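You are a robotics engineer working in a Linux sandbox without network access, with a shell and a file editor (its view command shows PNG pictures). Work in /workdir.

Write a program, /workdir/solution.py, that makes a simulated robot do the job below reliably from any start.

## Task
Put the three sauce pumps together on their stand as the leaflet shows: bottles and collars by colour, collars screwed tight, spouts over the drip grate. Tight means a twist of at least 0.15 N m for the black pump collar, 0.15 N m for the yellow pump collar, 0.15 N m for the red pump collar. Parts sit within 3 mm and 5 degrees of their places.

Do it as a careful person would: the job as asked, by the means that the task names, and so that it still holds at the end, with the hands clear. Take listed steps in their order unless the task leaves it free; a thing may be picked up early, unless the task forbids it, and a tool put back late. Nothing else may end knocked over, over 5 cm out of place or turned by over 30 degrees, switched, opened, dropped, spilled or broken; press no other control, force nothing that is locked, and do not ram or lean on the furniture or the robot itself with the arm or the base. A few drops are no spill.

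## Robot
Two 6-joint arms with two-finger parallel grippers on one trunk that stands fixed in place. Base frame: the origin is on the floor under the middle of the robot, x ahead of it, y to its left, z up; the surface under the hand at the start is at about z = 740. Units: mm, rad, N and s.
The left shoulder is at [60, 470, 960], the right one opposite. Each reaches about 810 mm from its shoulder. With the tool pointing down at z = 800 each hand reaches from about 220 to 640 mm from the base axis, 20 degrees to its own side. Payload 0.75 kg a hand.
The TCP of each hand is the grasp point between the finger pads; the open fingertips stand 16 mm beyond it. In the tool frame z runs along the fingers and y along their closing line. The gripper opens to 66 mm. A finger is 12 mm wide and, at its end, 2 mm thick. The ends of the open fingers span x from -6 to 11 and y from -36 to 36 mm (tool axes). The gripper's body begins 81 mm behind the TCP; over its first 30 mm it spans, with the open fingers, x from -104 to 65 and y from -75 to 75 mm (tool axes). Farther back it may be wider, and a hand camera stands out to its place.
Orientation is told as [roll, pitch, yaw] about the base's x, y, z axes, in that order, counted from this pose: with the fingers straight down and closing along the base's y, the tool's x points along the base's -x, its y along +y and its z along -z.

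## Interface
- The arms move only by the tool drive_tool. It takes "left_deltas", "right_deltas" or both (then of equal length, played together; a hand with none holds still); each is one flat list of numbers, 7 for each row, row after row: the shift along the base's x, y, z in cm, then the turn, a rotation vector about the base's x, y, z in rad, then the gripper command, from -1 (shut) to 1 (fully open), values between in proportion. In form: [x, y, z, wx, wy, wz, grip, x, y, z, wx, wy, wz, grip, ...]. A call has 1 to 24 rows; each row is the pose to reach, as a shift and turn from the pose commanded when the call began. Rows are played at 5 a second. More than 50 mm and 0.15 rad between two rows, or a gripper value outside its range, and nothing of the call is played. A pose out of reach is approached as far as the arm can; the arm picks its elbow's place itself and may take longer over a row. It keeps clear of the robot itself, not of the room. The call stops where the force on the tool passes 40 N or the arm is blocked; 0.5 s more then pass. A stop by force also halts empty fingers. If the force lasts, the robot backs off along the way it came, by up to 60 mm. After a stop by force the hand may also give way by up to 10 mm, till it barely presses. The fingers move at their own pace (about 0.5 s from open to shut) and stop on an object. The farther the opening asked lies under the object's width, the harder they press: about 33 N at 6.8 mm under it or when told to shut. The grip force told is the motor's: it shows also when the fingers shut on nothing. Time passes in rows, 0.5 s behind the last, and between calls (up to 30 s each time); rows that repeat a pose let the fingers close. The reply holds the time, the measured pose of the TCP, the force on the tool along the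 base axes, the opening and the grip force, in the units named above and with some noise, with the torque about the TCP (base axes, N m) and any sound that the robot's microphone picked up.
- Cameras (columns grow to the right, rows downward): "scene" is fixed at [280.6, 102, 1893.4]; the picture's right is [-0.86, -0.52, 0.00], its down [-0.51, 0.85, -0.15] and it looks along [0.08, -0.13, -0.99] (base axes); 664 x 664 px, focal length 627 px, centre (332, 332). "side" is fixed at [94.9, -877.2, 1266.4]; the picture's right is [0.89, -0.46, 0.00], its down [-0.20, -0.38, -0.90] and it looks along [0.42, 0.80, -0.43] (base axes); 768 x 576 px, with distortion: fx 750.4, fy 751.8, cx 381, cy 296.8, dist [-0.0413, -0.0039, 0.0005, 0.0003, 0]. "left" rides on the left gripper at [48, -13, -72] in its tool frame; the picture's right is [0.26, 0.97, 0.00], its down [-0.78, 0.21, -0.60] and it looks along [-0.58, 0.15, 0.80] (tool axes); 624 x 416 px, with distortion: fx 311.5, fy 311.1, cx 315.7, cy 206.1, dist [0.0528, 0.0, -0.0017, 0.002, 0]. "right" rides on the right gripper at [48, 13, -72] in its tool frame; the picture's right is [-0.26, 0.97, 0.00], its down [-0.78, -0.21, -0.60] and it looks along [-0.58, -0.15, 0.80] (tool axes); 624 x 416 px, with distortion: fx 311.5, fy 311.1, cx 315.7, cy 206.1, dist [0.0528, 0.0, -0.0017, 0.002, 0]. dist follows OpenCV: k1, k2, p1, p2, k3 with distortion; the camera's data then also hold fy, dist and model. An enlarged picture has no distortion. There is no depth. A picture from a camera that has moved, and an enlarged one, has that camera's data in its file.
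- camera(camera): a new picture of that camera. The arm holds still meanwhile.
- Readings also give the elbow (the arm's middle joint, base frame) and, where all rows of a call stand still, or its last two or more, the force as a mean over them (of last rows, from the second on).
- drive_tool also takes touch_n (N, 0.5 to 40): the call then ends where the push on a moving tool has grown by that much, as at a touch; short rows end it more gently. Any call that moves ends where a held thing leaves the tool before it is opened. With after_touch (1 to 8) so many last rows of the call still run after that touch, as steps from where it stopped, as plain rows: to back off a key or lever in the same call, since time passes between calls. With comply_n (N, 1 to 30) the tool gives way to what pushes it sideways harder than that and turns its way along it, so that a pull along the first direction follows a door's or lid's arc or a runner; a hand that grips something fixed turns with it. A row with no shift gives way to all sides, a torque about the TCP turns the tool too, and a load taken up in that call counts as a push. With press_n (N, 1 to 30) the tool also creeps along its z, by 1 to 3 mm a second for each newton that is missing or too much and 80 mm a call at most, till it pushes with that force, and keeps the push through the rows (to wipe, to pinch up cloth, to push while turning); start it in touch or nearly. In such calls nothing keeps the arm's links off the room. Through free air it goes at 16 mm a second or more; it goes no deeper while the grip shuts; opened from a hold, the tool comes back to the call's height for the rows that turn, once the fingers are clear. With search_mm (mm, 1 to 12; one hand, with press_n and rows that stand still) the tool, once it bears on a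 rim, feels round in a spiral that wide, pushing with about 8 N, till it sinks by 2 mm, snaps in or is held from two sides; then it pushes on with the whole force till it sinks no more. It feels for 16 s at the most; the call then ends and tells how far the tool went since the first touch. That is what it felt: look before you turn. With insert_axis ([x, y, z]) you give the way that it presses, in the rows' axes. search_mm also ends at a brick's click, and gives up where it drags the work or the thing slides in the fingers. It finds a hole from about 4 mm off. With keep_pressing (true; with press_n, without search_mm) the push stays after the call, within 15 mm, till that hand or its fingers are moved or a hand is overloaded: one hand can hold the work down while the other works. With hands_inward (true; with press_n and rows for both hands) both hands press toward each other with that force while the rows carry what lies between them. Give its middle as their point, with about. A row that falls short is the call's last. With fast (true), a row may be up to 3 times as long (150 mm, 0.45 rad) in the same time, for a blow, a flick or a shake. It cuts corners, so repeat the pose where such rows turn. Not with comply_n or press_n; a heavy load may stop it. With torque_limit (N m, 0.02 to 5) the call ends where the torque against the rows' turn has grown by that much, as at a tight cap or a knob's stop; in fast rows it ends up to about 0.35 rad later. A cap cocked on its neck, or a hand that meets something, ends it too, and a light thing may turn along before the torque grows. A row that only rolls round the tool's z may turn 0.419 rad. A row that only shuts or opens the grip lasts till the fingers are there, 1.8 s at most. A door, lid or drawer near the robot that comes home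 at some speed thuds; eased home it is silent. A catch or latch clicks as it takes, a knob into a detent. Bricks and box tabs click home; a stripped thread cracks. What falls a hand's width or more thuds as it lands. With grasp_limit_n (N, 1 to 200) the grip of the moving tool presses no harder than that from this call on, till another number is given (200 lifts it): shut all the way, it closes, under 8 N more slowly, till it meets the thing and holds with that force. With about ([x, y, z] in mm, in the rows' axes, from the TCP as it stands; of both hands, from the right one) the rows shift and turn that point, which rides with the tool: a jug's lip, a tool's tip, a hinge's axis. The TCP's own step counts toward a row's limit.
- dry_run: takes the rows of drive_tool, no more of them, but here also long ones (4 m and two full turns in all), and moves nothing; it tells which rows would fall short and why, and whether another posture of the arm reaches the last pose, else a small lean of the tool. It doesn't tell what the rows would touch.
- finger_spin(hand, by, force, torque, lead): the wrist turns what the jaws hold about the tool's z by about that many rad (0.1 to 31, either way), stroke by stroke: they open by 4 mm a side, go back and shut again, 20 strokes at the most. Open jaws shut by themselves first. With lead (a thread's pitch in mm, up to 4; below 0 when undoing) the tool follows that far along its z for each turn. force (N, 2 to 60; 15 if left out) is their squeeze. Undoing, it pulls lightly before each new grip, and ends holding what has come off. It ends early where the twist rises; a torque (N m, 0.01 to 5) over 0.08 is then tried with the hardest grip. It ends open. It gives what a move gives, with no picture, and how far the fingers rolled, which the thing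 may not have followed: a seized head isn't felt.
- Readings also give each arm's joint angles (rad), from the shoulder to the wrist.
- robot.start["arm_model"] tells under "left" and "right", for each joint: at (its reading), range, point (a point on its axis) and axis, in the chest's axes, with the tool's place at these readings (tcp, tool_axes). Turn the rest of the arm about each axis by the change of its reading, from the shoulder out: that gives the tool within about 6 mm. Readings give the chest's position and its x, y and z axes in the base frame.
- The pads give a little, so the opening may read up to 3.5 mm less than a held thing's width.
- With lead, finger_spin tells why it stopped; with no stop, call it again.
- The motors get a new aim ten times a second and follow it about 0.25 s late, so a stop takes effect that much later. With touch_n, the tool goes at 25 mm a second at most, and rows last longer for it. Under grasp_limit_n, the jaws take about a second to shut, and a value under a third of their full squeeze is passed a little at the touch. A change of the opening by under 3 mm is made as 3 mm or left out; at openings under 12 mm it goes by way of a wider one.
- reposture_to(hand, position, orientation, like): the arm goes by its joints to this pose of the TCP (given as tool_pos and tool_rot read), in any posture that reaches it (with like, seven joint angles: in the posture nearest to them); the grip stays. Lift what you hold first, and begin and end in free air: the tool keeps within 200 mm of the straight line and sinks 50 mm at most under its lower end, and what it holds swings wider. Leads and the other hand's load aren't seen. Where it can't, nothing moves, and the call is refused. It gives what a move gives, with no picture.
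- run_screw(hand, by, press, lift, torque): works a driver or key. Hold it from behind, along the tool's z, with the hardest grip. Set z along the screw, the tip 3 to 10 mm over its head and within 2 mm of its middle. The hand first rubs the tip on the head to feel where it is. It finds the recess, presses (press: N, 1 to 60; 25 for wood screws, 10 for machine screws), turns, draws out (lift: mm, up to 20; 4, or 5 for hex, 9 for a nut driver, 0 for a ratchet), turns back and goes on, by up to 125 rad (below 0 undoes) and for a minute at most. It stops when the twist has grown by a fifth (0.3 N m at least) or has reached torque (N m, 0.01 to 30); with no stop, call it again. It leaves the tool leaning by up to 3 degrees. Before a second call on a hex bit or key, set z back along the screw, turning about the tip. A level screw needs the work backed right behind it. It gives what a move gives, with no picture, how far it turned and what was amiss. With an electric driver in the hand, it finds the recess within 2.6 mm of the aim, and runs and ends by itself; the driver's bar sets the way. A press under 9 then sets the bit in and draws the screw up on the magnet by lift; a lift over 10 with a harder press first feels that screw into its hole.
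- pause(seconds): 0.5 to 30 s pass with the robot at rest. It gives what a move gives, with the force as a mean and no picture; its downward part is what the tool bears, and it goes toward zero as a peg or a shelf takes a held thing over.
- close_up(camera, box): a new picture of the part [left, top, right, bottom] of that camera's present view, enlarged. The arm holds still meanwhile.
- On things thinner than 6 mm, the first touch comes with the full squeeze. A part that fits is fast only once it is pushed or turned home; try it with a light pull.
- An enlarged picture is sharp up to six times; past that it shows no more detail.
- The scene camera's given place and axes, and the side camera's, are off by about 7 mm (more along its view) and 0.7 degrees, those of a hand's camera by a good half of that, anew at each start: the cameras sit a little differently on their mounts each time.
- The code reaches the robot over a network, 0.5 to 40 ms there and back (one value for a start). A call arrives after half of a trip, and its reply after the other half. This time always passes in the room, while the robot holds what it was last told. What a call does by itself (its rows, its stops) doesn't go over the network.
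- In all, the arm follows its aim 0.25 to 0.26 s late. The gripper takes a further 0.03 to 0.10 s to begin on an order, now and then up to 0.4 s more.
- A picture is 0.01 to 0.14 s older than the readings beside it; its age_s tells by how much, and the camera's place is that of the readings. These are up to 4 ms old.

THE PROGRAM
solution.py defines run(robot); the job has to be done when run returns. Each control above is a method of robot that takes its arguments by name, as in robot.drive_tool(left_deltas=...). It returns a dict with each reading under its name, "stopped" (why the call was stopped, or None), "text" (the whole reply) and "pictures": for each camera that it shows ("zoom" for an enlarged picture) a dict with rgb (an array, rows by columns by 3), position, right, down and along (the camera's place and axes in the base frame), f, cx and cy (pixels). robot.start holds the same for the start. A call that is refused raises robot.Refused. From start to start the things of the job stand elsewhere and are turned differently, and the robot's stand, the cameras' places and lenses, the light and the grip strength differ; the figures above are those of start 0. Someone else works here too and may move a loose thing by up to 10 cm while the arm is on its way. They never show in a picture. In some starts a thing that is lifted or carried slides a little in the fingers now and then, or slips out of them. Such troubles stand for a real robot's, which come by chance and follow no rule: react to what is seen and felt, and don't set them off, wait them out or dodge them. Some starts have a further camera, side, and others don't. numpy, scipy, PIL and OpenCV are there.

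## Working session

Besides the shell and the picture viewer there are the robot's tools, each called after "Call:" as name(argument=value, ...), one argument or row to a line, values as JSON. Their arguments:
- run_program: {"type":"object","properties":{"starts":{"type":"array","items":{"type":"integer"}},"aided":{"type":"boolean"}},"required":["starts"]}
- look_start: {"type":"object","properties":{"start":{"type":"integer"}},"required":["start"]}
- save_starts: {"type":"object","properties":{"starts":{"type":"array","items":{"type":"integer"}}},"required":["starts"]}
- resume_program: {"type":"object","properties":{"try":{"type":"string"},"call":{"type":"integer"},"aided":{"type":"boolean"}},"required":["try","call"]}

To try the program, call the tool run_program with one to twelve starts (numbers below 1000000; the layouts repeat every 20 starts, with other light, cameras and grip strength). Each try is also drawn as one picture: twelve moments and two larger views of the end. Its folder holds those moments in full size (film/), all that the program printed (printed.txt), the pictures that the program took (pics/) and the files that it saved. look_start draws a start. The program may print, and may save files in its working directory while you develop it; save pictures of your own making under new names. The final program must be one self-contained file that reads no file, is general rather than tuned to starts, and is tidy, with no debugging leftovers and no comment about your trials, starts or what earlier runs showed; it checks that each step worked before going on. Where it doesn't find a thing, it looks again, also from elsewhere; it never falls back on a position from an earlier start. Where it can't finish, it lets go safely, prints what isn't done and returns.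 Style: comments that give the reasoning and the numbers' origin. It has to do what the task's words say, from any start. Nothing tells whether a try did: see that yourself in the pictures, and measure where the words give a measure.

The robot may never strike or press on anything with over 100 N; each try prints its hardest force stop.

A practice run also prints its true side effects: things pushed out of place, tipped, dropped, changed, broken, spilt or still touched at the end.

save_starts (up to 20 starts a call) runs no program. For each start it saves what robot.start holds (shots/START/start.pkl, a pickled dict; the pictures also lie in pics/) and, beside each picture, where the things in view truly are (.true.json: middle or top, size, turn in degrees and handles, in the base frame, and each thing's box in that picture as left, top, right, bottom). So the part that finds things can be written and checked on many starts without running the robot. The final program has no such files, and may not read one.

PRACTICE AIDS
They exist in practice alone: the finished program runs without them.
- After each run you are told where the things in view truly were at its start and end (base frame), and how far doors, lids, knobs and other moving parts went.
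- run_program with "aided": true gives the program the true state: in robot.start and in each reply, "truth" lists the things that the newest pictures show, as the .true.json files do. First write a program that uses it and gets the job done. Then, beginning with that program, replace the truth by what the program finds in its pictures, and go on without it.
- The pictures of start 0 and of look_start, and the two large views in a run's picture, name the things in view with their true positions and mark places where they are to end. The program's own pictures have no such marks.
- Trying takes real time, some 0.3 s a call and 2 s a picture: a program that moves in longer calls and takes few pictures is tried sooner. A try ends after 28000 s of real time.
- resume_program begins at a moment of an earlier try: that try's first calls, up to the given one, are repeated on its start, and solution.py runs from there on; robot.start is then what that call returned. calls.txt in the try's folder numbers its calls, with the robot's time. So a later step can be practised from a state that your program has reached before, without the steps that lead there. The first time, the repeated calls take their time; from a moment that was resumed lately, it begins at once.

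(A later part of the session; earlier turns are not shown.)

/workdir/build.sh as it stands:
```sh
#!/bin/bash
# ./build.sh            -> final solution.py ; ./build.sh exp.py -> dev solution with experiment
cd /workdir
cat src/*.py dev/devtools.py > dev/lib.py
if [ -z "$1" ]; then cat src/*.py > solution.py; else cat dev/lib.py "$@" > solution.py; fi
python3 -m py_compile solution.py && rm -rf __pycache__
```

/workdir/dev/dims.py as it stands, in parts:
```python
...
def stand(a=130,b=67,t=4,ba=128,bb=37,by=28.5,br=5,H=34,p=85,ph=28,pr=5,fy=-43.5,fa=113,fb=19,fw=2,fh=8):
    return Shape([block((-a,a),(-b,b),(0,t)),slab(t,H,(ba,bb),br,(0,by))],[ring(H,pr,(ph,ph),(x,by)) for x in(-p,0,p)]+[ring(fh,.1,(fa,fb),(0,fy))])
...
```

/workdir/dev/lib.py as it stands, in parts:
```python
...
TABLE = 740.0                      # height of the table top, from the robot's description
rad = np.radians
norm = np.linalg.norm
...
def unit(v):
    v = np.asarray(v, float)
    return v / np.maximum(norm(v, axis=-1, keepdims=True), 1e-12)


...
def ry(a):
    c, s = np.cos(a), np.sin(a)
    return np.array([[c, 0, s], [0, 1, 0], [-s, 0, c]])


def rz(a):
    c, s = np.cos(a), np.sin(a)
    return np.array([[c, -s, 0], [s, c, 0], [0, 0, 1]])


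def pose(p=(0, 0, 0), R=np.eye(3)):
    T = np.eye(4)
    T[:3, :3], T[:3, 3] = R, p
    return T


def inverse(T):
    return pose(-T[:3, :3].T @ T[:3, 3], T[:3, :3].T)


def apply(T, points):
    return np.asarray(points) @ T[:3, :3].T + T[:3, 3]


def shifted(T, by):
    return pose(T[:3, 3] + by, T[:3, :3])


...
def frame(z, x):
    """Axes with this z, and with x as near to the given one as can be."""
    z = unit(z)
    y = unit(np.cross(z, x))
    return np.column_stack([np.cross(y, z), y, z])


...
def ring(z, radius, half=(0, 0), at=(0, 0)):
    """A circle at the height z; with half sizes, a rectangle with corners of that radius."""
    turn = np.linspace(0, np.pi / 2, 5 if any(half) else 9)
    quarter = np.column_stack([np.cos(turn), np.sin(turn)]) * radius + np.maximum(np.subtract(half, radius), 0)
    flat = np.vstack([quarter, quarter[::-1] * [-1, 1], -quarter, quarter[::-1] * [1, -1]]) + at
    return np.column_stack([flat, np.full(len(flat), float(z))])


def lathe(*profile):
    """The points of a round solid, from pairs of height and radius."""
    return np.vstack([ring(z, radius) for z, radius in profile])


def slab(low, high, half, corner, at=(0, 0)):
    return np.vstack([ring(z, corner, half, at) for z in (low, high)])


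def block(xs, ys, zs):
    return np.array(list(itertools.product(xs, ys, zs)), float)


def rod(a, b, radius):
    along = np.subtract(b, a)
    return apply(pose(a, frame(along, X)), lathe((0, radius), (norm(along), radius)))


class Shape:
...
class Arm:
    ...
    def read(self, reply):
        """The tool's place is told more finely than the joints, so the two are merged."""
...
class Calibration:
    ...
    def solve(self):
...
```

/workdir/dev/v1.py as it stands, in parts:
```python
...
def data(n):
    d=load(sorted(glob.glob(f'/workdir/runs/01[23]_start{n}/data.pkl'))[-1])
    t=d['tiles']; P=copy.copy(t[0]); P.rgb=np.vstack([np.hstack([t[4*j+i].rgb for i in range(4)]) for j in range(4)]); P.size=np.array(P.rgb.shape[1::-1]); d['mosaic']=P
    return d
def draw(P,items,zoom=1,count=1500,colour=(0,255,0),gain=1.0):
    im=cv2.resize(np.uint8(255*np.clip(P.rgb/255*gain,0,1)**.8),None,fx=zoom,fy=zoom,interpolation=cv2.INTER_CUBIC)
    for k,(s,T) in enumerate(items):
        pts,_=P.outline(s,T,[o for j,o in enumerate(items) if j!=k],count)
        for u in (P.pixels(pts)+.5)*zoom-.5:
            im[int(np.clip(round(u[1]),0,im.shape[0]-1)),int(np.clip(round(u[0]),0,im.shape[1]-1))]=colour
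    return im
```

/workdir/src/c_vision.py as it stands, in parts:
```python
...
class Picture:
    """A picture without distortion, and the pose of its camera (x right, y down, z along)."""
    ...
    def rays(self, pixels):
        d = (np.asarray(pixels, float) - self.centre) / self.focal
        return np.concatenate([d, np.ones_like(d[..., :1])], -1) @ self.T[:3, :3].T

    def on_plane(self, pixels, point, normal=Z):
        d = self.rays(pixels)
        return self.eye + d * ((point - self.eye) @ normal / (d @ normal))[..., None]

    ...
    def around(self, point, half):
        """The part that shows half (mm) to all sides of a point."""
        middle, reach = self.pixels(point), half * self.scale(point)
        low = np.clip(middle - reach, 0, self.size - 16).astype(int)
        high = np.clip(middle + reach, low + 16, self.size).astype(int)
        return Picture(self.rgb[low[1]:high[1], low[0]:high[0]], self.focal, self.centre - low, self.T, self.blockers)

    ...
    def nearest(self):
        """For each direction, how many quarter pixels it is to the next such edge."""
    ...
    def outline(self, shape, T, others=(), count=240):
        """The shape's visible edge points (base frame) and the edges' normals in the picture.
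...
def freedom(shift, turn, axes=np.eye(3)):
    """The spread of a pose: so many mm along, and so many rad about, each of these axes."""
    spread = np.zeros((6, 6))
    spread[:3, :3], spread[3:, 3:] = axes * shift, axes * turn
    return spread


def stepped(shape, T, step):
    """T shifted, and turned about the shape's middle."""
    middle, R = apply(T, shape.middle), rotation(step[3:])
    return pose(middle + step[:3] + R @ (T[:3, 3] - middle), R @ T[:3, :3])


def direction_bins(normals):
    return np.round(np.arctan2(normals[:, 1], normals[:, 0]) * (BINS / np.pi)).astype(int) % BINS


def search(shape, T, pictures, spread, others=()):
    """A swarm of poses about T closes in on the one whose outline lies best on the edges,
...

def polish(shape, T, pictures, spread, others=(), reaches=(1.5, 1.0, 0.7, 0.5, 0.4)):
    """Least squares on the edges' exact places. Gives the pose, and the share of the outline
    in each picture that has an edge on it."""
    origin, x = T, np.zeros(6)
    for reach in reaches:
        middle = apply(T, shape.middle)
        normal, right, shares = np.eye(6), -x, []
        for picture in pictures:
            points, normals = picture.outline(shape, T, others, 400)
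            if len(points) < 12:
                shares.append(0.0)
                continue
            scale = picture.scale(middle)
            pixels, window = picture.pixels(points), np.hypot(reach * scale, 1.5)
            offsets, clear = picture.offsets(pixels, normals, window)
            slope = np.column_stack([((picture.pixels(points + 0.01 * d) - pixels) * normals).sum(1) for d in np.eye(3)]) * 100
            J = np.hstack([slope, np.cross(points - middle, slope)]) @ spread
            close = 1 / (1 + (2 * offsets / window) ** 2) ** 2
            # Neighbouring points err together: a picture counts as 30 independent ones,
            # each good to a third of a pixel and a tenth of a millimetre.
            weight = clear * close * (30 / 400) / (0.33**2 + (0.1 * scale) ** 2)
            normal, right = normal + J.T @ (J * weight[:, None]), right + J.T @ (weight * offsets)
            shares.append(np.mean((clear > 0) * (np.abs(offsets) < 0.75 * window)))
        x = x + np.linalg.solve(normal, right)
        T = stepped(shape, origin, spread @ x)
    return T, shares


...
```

View /workdir/pics/a.png

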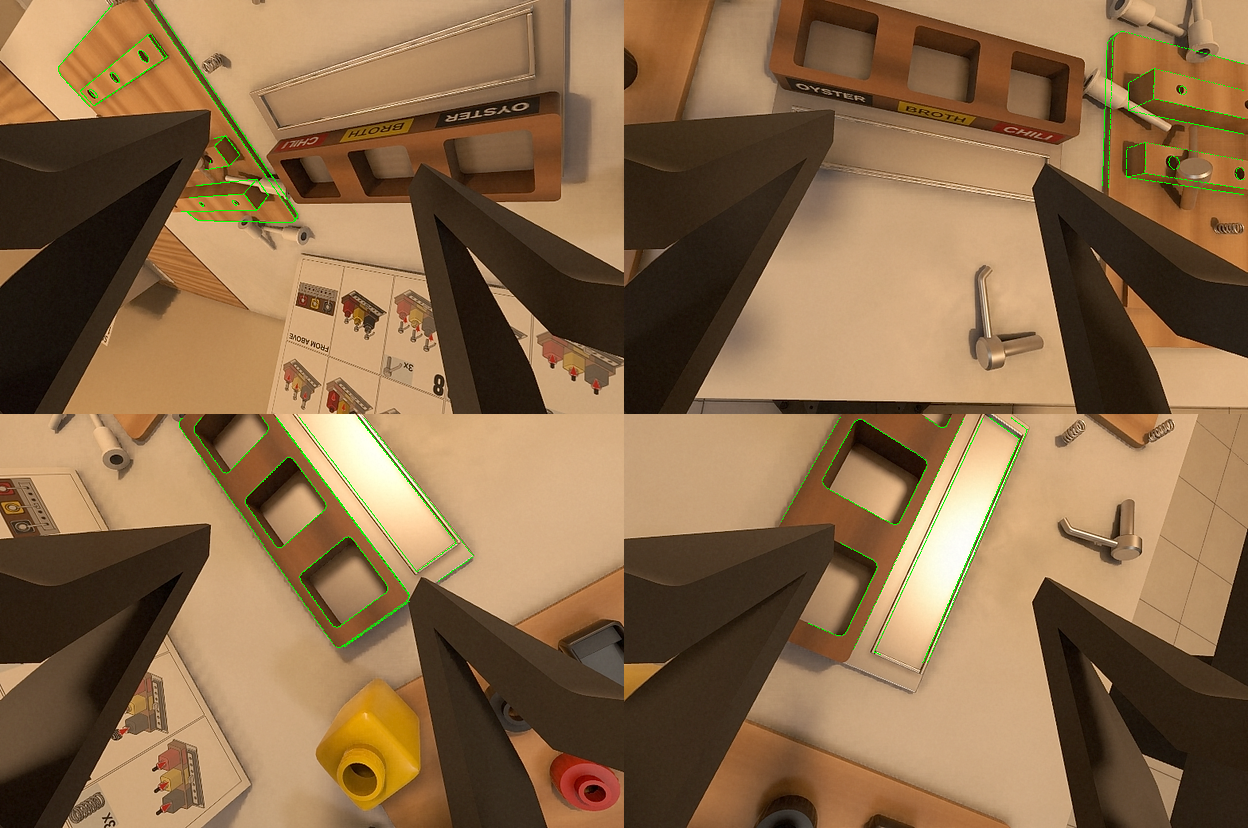

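```bash
cd /workdir
cat > src/b_things.py <<'E'


# ---------------------------------------------------------------------------
# The things of the job, with the sizes measured in enlarged pictures of them.
# Each has its origin under its middle, and z up as it stands when fitted.
# ---------------------------------------------------------------------------

class Kind:
    def __init__(self, name, shape, symmetry, rests, odd_rests=()):
        """symmetry is how often it looks the same in a turn about z (0: it is round). A rest
        is the direction of the thing that points up; odd rests are tried last."""
        self.name, self.shape, self.symmetry, self.rests, self.odd_rests = name, shape, symmetry, rests, odd_rests


def leaning(*degrees):
    return [ry(rad(d)) @ Z for d in degrees]


POCKETS = {"black": (-85, 28.5), "yellow": (0, 28.5), "red": (85, 28.5)}  # as on the leaflet and the labels
PLATE, BLOCK_TOP, GUTTER_Y = 4.0, 34.0, -43.5

STAND = Kind("stand", Shape(
    [block((-130, 130), (-67, 67), (0, PLATE)), slab(PLATE, BLOCK_TOP, (128, 37), 5, (0, 28.5))],
    [ring(BLOCK_TOP, 5, (28, 28), at) for at in POCKETS.values()] + [ring(8, 0.1, (113, 19), (0, GUTTER_Y))]), 1, [Z])

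GUTTER = Kind("gutter", Shape([np.vstack([ring(0, 2, (109.2, 16.2)), slab(1.8, 17, (111, 18), 3)])],
                              [ring(17, 1.5, (109, 16))]), 2, [Z], [Y])

GRATE = Kind("grate", Shape([slab(0, 3, (107, 14), 3), slab(3, 21, (12, 4), 1.2)],
                            [ring(3, 6, at=(28 * k, 0)) for k in (-3, -2, -1, 1, 2, 3)]), 2, [Z], [(0, 0.87, -0.5)])

BOTTLE = Kind("bottle", Shape(
    [np.vstack([ring(0, 6.5, (25, 25)), slab(2.5, 81.5, (27.5, 27.5), 8), ring(84.5, 8, (22, 22))]),
     lathe((82, 14.5), (102, 14.5))], [ring(102, 10.75)]), 4, [Z, X])

BARREL = Kind("barrel", Shape([lathe((0, 4), (50, 4)), lathe((50, 4), (56, 10), (90, 10)), lathe((90, 13.5), (93, 13.5))],
                              [ring(93, 6.65)]), 0, leaning(0, 55, 86, 120), leaning(25, 150, 180))

_turns = np.linspace(0, 7 * 2 * np.pi, 170)
SPRING = Kind("spring", Shape([lathe((0, 6), (22, 6))], coil=(
    np.column_stack([5.4 * np.cos(_turns), 5.4 * np.sin(_turns), np.linspace(0.6, 21.4, len(_turns))]), 0.6)), 0, [Z, X])

COLLAR = Kind("collar", Shape([lathe((0, 18.6), (17, 18.6)), lathe((17, 9.7), (24, 9.7))],
                              [ring(24, 6.5), ring(0, 15)]), 0, [Z], [X, -Z])

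HEAD = Kind("head", Shape(  # the spout points along -y, as it does on the stand
    [lathe((0, 5), (1, 6), (45, 6)), lathe((45, 11.8), (46.2, 13), (58.8, 13), (60, 11.8)),
     rod((0, -10, 52), (0, -62, 52), 3.5), rod((0, -62, 52), (0, -70, 44), 3.5)]), 1,
    [Z, (1, 0.15, 0.15), (-1, 0.15, 0.15)],
    [d for d in itertools.product((-1, 0, 1), repeat=3) if d[1] or d[0] * d[2]])

BOARD = Kind("board", Shape([slab(0, 8, (160, 140), 15)]), 2, [Z])

_rails = ((90, 15, 38, 4.3), (20, 15, 30, 6.4), (-109, 12.5, 12, 6.6))  # x, half width, top, holes' radius
RACK = Kind("rack", Shape(
    [slab(0, 8, (160, 140), 15)] + [block((x - w, x + w), (-118, 118), (8, top)) for x, w, top, _ in _rails],
    [ring(top, r, at=(x, y)) for x, _, top, r in _rails for y in (-85, 0, 85)]), 1, [Z])
E
python3 - <<'E'
s=open('/workdir/src/c_vision.py').read()
i=s.index('def polish(')
s=s[:i]+'''def polish(shape, T, pictures, spread, others=(), reaches=(1.5, 1.0, 0.7, 0.5, 0.4), doubt=0.0):
    """Least squares on the edges' exact places. Each picture may be off sideways by about doubt
    (mm), and is moved to agree. Gives the pose, and the share of the outline in each picture
    that has an edge on it."""
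    origin, x = T, np.zeros(6 + 2 * len(pictures))
    for reach in reaches:
        middle = apply(T, shape.middle)
        normal, right, shares = np.eye(len(x)), -x, []
        for k, picture in enumerate(pictures):
            points, normals = picture.outline(shape, T, others, 400)
            if len(points) < 12:
                shares.append(0.0)
                continue
            scale = picture.scale(middle)
            pixels, window = picture.pixels(points), np.hypot(reach * scale, 1.5)
            offsets, clear = picture.offsets(pixels, normals, window)
            slope = np.column_stack([((picture.pixels(points + 0.01 * d) - pixels) * normals).sum(1) for d in np.eye(3)]) * 100
            J = np.zeros((len(points), len(x)))
            J[:, :6] = np.hstack([slope, np.cross(points - middle, slope)]) @ spread
            J[:, 6 + 2 * k:8 + 2 * k] = -doubt * slope @ picture.T[:3, :2]
            close = 1 / (1 + (2 * offsets / window) ** 2) ** 2
            # Neighbouring points err together: a picture counts as 30 independent ones,
            # each good to a third of a pixel and a tenth of a millimetre.
            weight = clear * close * (30 / 400) / (0.33**2 + (0.1 * scale) ** 2)
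            normal, right = normal + J.T @ (J * weight[:, None]), right + J.T @ (weight * offsets)
            shares.append(np.mean((clear > 0) * (np.abs(offsets) < 0.75 * window)))
        step = np.linalg.solve(normal, right)
        x = x + step
        T = stepped(shape, origin, spread @ x[:6])
        for picture, off in zip(pictures, step[6:].reshape(-1, 2)):
            picture.T = shifted(picture.T, picture.T[:3, :2] @ off * doubt)
    return T, shares


def fit(shape, T, pictures, spread, others=(), doubt=0.0):
    reach = shape.radius + 2.5 * norm(spread[:3], axis=1).max() + 8
    pictures = [picture.around(apply(T, shape.middle), reach) for picture in pictures]
    return polish(shape, search(shape, T, pictures, spread, others), pictures, spread, others, doubt=doubt)


def from_above(pictures, low, high, scale):
    """What pictures from one eye show of a rectangle of the table, as one picture looking
    straight down, in which a flat thing has the same size everywhere."""
    eye, size = pictures[0].eye, np.int_(np.subtract(high, low)[::-1] * scale)
    view = Picture(np.zeros((size[1], size[0], 3), np.uint8), scale * (eye[2] - TABLE), scale * (high - eye[:2])[::-1],
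                   pose(eye, frame(-Z, -Y)), pictures[0].blockers)
    for picture in pictures:
        corners = np.float32([[0, 0], [1, 0], [1, 1], [0, 1]]) * picture.size * 0.2 + picture.size * 0.4
        H = cv2.getPerspectiveTransform(np.float32(corners), np.float32(view.pixels(eye + picture.rays(corners))))
        shrink = picture.scale(np.r_[np.add(low, high) / 2, TABLE]) / scale
        source = cv2.GaussianBlur(picture.rgb, (0, 0), 0.4 * shrink) if shrink > 1.5 else picture.rgb
        covered = cv2.warpPerspective(np.ones(source.shape[:2], np.uint8), H, size, flags=cv2.INTER_NEAREST) > 0
        view.rgb[covered] = cv2.warpPerspective(source, H, size, flags=cv2.INTER_CUBIC, borderMode=cv2.BORDER_REPLICATE)[covered]
    return view


def resting(kind, rests, at):
    """The kind's poses on the table at a place: in each rest, turned in steps that move its ends by 4 mm."""
    for up in rests:
        R = frame(up, Y if abs(unit(up)[1]) < 0.9 else X).T
        height = -((kind.shape.corners - kind.shape.middle) @ R[2]).min()
        period = 2 * np.pi / (kind.symmetry or 1e9) if abs(R[2, 2]) > 0.999 else 2 * np.pi
        for yaw in np.linspace(0, period, 1 + int(period * kind.shape.radius / 4), endpoint=False):
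            yield pose(np.r_[at, TABLE + (0 if kind.shape.radius > 140 else 5) + height] - rz(yaw) @ R @ kind.shape.middle, rz(yaw) @ R)


def spot(view, kind, rests, at, half, count=4):
    """The likeliest poses of a kind within half (mm) of a place in a view from above: its
    outline is slid over the edges in steps of 2 mm, in each of its resting poses."""
    centre = np.r_[at, TABLE]
    scale = view.scale(centre)
    cells, spare = int(half / 2), int(kind.shape.radius * 0.65) + 6
    grid = np.arange(-cells - spare, cells + spare + 1) * 2.0
    part = view.around(centre, grid[-1])
    u, v = np.int_(part.pixels(centre)[:, None] + grid * scale + 0.5)
    worth = np.uint8(250 * np.exp(-0.5 * (np.arange(256) / 4 / scale / 1.6) ** 2))
    maps = worth[part.nearest[:, np.clip(v, 0, part.size[1] - 1)[:, None], np.clip(u, 0, part.size[0] - 1)]]
    # In a tangle of edges anything fits, so part of what fits by chance is taken off.
    maps = np.array([np.int16(m) - 0.6 * cv2.GaussianBlur(m, (0, 0), 3.5) for m in maps], np.int16)
    windows = np.lib.stride_tricks.sliding_window_view(maps, (2 * cells + 1,) * 2, (1, 2))
    best, which, poses = np.full(windows.shape[-2:], -1.0), np.zeros(windows.shape[-2:], int), []
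    for T in resting(kind, rests, at):
        points, along = kind.shape.outline(apply(inverse(T), view.eye), 64 if kind.shape.radius < 100 else 110)
        pixels = view.pixels(apply(T, points))
        normals = (view.pixels(apply(T, points + 0.1 * along)) - pixels)[:, ::-1] * [1, -1]
        du, dv = np.clip(np.round((pixels - view.pixels(centre)) / scale / 2).astype(int) + spare, 0, 2 * spare).T
        score = windows[direction_bins(normals), dv, du].sum(0, dtype=np.int16) / (250 * len(points))
        which[score > best], best = len(poses), np.maximum(best, score)
        poses.append(T)
    rows, columns = np.nonzero(best == cv2.dilate(best, np.ones((7, 7))))
    found = []
    for k in np.argsort(-best[rows, columns])[:count]:
        T = poses[which[rows[k], columns[k]]]
        middle = apply(T, kind.shape.middle)
        moved = view.on_plane(view.pixels(middle) + 2 * scale * (np.array([columns[k], rows[k]]) - cells), middle)
        found.append((best[rows[k], columns[k]], shifted(T, moved - middle)))
    return found
'''
open('/workdir/src/c_vision.py','w').write(s)
E
./build.sh
cat > dev/an20.py <<'E'
from v1 import *
import sys
REG={STAND:((400,560),(-100,160)),RACK:((400,600),(-420,-180)),BOARD:((400,600),(200,440)),GUTTER:((270,560),(150,500)),GRATE:((270,560),(150,500)),BOTTLE:((480,820),(60,560)),COLLAR:((300,620),(60,560)),
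 BARREL:((440,800),(-500,0)),HEAD:((260,620),(-500,0)),SPRING:((250,620),(-500,0))}
def tiles(xs,ys,size):
    nx,ny=[int(np.ceil((b-a)/size)) for a,b in (xs,ys)]
    for i in range(nx):
        for j in range(ny): yield np.array([xs[0]+(i+.5)*(xs[1]-xs[0])/nx,ys[0]+(j+.5)*(ys[1]-ys[0])/ny]),max((xs[1]-xs[0])/nx,(ys[1]-ys[0])/ny)/2
if __name__=='__main__':
  for n in map(int,sys.argv[1:]):
    d=data(n); t0=time.time(); fine=from_above([d['mosaic']],np.array([200,-620.]),np.array([900,680.]),2.0); coarse=from_above([d['mosaic']],np.array([200,-620.]),np.array([900,680.]),1.0)
    items=[]
    for kind,(xs,ys) in REG.items():
        t0=time.time(); big=kind.shape.radius>100; view=coarse if big else fine
        c=sorted([f for at,half in tiles(xs,ys,300 if big else 190) for f in spot(view,kind,kind.rests,at,half)],key=lambda f:-f[0])[:4 if big else 9]; t1=time.time()
        out=[]
        for sc,T in c:
            T,sh=fit(kind.shape,T,[fine],freedom([2.5,2.5,.5],[.002,.002,.03]) if kind.shape.radius>140 else freedom([2.5,2.5,3],[.05,.05,.03] if big else [.2,.2,.1]))
            m=apply(T,kind.shape.middle); e=min([norm((np.array(t['centre'])-m)[:2]) for t in d['truth'] if kind.name in t['name']] or [0])
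            out.append(f"{sc:.2f}/{sh[0]:.2f}{'*' if e<14 else ''}")
            if len(out)<=(1 if big else 3): items.append((kind.shape,T))
        print(n,kind.name,f'{t1-t0:.1f}s {time.time()-t1:.1f}s',' '.join(out))
    grid([draw(fine,items,.7,1200)],1,f'd{n}')
E
python3 dev/an20.py 6 8
```

```text
6 stand 0.2s 0.3s 0.55/0.86* 0.38/0.53 0.37/0.54 0.36/0.90*
6 rack 0.2s 0.5s 0.48/0.70* 0.39/0.55* 0.38/0.58* 0.38/0.54*
6 board 0.1s 0.4s 0.45/0.56* 0.42/0.55* 0.37/0.46* 0.37/0.36*
6 gutter 0.2s 0.2s 0.53/0.77* 0.52/0.78* 0.50/0.78* 0.49/0.68
6 grate 0.2s 0.2s 0.63/0.97* 0.63/0.99* 0.48/0.73 0.47/0.73
6 bottle 0.5s 0.3s 0.59/0.68 0.55/0.70 0.48/0.68 0.43/0.46 0.41/0.63 0.39/0.47 0.38/0.36 0.37/0.42 0.35/0.36
6 collar 0.2s 0.2s 0.66/0.85* 0.64/0.94 0.62/0.94 0.38/0.38 0.28/0.13 0.27/0.13 0.27/0.24 0.26/0.24 0.26/0.18
6 barrel 0.7s 0.3s 0.63/0.84* 0.61/0.90 0.52/0.71* 0.51/0.78* 0.44/0.32 0.44/0.79* 0.44/0.36 0.44/0.33 0.43/0.33
6 head 0.8s 0.3s 0.55/0.57* 0.53/0.71* 0.46/0.56* 0.41/0.54 0.41/0.50 0.41/0.34 0.40/0.48 0.39/0.54 0.38/0.62
6 spring 0.2s 0.2s 0.60/0.54* 0.59/0.62* 0.59/0.77 0.59/0.55* 0.56/0.51 0.56/0.50 0.55/0.50 0.47/0.53 0.42/0.17
8 stand 0.2s 0.2s 0.52/0.71* 0.39/0.48 0.36/0.55 0.33/0.44
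8 rack 0.2s 0.4s 0.46/0.58* 0.41/0.49* 0.39/0.56* 0.31/0.46*
8 board 0.1s 0.4s 0.39/0.52* 0.37/0.51* 0.37/0.51* 0.36/0.50*
8 gutter 0.2s 0.2s 0.51/0.82* 0.50/0.76* 0.49/0.71 0.46/0.71
8 grate 0.2s 0.2s 0.62/0.93* 0.62/0.92* 0.45/0.69 0.43/0.69
8 bottle 0.5s 0.3s 0.47/0.71* 0.42/0.62* 0.42/0.56 0.41/0.47 0.40/0.49 0.39/0.54 0.36/0.71* 0.34/0.45 0.33/0.31*
8 collar 0.1s 0.2s 0.61/0.91 0.61/0.91 0.58/0.88* 0.39/0.23 0.37/0.27 0.36/0.28 0.34/0.28 0.31/0.23 0.30/0.27
8 barrel 0.7s 0.2s 0.61/0.85* 0.58/0.88* 0.54/0.79* 0.46/0.63* 0.46/0.49 0.46/0.25 0.44/0.59 0.43/0.48 0.41/0.39
8 head 0.8s 0.3s 0.56/0.68* 0.55/0.61* 0.54/0.65* 0.52/0.51 0.47/0.50* 0.44/0.57 0.41/0.34 0.40/0.50 0.39/0.39
8 spring 0.2s 0.2s 0.70/0.61* 0.64/0.89* 0.62/0.63* 0.60/0.52 0.59/0.45 0.58/0.40* 0.58/0.54 0.56/0.49 0.53/0.31
```

View /workdir/pics/d8.png

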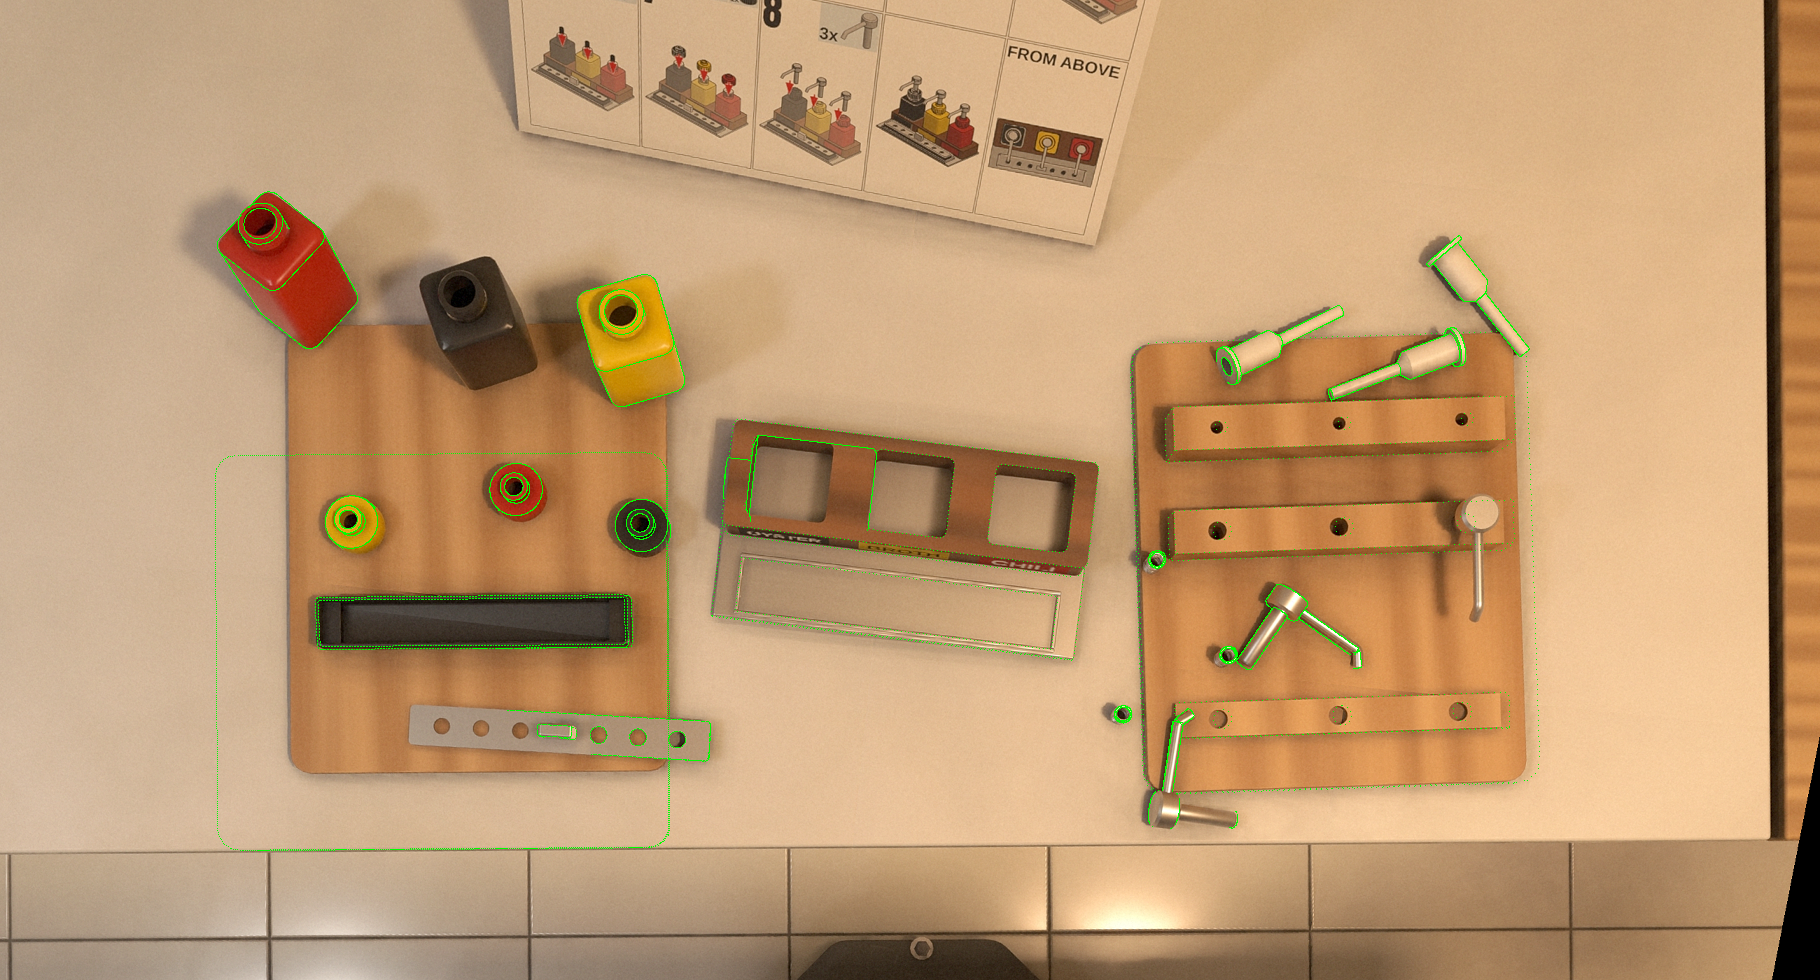

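```bash
cd /workdir && ls && cat build.sh && wc -l src/* dev/*.py && cat src/a_geometry.py
```

```text
build.sh
dev
pics
runs
shots
solution.py
src
start0
#!/bin/bash
# ./build.sh            -> final solution.py ; ./build.sh exp.py -> dev solution with experiment
cd /workdir
cat src/*.py dev/devtools.py > dev/lib.py
if [ -z "$1" ]; then cat src/*.py > solution.py; else cat dev/lib.py "$@" > solution.py; fi
python3 -m py_compile solution.py && rm -rf __pycache__
   156 src/a_geometry.py
   112 src/b_shapes.py
    57 src/b_things.py
   273 src/c_vision.py
   219 src/d_arm.py
   158 src/e_calibration.py
    14 dev/an1.py
     9 dev/an10.py
    37 dev/an11.py
    10 dev/an12.py
    15 dev/an13.py
    18 dev/an14.py
    24 dev/an15.py
    38 dev/an16.py
    59 dev/an17.py
    51 dev/an18.py
    10 dev/an19.py
    69 dev/an2.py
    23 dev/an20.py
    37 dev/an3.py
    14 dev/an4.py
    21 dev/an5.py
     7 dev/an6.py
     5 dev/an7.py
    14 dev/an8.py
     6 dev/an9.py
    41 dev/devtools.py
    48 dev/dims.py
    35 dev/e1.py
    36 dev/e2.py
    47 dev/e3.py
    22 dev/e4.py
    35 dev/e5.py
    34 dev/e6.py
    35 dev/kin.py
  1016 dev/lib.py
    20 dev/v1.py
  2825 total
import functools
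import itertools

import cv2
import numpy as np
from scipy.optimize import least_squares
from scipy.spatial import ConvexHull
from scipy.spatial.transform import Rotation

cv2.setNumThreads(1)

# ---------------------------------------------------------------------------
# Poses are 4 x 4 matrices in the base frame; lengths in mm, angles in rad.
# ---------------------------------------------------------------------------

X, Y, Z = np.eye(3)
DOWN = np.diag([-1.0, 1.0, -1.0])  # the tool's axes at orientation [0, 0, 0]
TABLE = 740.0                      # height of the table top, from the robot's description
rad = np.radians
norm = np.linalg.norm


class Trouble(Exception):
    """A step did not work; the message says what was seen or felt."""


def unit(v):
    v = np.asarray(v, float)
    return v / np.maximum(norm(v, axis=-1, keepdims=True), 1e-12)


def rotation(vector):
    return cv2.Rodrigues(np.asarray(vector, float))[0]


def rotvec(R):
    return Rotation.from_matrix(R).as_rotvec()


def rx(a):
    c, s = np.cos(a), np.sin(a)
    return np.array([[1, 0, 0], [0, c, -s], [0, s, c]])


def ry(a):
    c, s = np.cos(a), np.sin(a)
    return np.array([[c, 0, s], [0, 1, 0], [-s, 0, c]])


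def rz(a):
    c, s = np.cos(a), np.sin(a)
    return np.array([[c, -s, 0], [s, c, 0], [0, 0, 1]])


def pose(p=(0, 0, 0), R=np.eye(3)):
    T = np.eye(4)
    T[:3, :3], T[:3, 3] = R, p
    return T


def inverse(T):
    return pose(-T[:3, :3].T @ T[:3, 3], T[:3, :3].T)


def apply(T, points):
    return np.asarray(points) @ T[:3, :3].T + T[:3, 3]


def shifted(T, by):
    return pose(T[:3, 3] + by, T[:3, :3])


def nudged(T, step):
    """T shifted by step[:3] and turned about its own origin by step[3:] (base axes)."""
    return pose(T[:3, 3] + step[:3], rotation(step[3:]) @ T[:3, :3])


def gap(A, B):
    """The step that takes pose A to pose B."""
    return np.r_[B[:3, 3] - A[:3, 3], rotvec(B[:3, :3] @ A[:3, :3].T)]


def frame(z, x):
    """Axes with this z, and with x as near to the given one as can be."""
    z = unit(z)
    y = unit(np.cross(z, x))
    return np.column_stack([np.cross(y, z), y, z])


def angle(a, b):
    return np.arccos(np.clip(unit(a) @ unit(b), -1, 1))


def heading(v):
    return np.arctan2(v[1], v[0])


def wrap(a, period=2 * np.pi):
    return (a + period / 2) % period - period / 2


# ---------------------------------------------------------------------------
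# Kinematics. The lengths and ranges are those of robot.start["arm_model"].
# Joint vectors leave out the fixed third reading, and the left arm's mirrored
# joints are negated, so that one set of formulas serves both arms.
# ---------------------------------------------------------------------------

SIDE = {"left": 1, "right": -1}
MIRROR = {"left": np.array([-1, 1, 1, -1, 1, -1]), "right": np.ones(6)}
SHOULDER = {hand: np.array([60.0, 470.0 * s, 960.0]) for hand, s in SIDE.items()}
UPPER_ARM = np.array([59.55, 0.0, 300.0])
FOREARM, HAND = 300.0, 199.8
LOWEST = np.array([-3.054, -1.815, 0.035, -3.054, -1.833, -3.054])
HIGHEST = np.array([3.054, 1.222, 3.107, 3.054, 2.199, 3.054])
WRIST_TO_TOOL = ry(np.pi / 2)


def forward(hand, q):
    R = rz(q[0]) @ ry(q[1])
    p = SHOULDER[hand] + R @ UPPER_ARM
    R = R @ ry(q[2] - np.pi / 2)
    p = p + R[:, 0] * FOREARM
    R = R @ rx(q[3]) @ ry(q[4]) @ rx(q[5])
    return pose(p + R[:, 0] * HAND, R @ WRIST_TO_TOOL)


def postures(hand, T):
    """The joint vectors (elbow up, wrist bent either way) that give the tool pose T."""
    wrist = T[:3, 3] - T[:3, 2] * HAND - SHOULDER[hand]
    out, span, upper = np.hypot(*wrist[:2]), norm(wrist), norm(UPPER_ARM)
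    if not 60 < span < upper + FOREARM - 1:
        return []
    rise = np.arctan2(wrist[2], out) + np.arccos((upper**2 + span**2 - FOREARM**2) / (2 * upper * span))
    pitch = np.arctan2(upper * np.sin(rise) - wrist[2], out - upper * np.cos(rise))
    waist, shoulder = heading(wrist), np.arctan2(UPPER_ARM[2], UPPER_ARM[0]) - rise
    M = (rz(waist) @ ry(pitch)).T @ T[:3, :3] @ WRIST_TO_TOOL.T
    bend = np.arccos(np.clip(M[0, 0], -1, 1))
    return [np.array([waist, shoulder, pitch - shoulder + np.pi / 2, np.arctan2(s * M[1, 0], -s * M[2, 0]),
                      s * bend, np.arctan2(s * M[0, 1], s * M[0, 2])]) for s in (1, -1)]


def posture_near(hand, T, like):
    options = [like + wrap(q - like) for q in postures(hand, T)]
    return min(options, key=lambda q: np.abs(q - like).sum(), default=None)


def jacobian(hand, q):
    T = forward(hand, q)
    return np.column_stack([gap(T, forward(hand, q + 1e-5 * d)) / 1e-5 for d in np.eye(6)])


def workable(q, spare=0.08):
    """Inside the ranges, and clear of the stretched elbow and of the straight wrist,
    where small moves of the tool need large ones of the joints."""
    return (q is not None and np.all(q > LOWEST + spare) and np.all(q < HIGHEST - spare)
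            and q[2] > 0.36 + spare and abs(q[4]) > 0.17 + spare)
```

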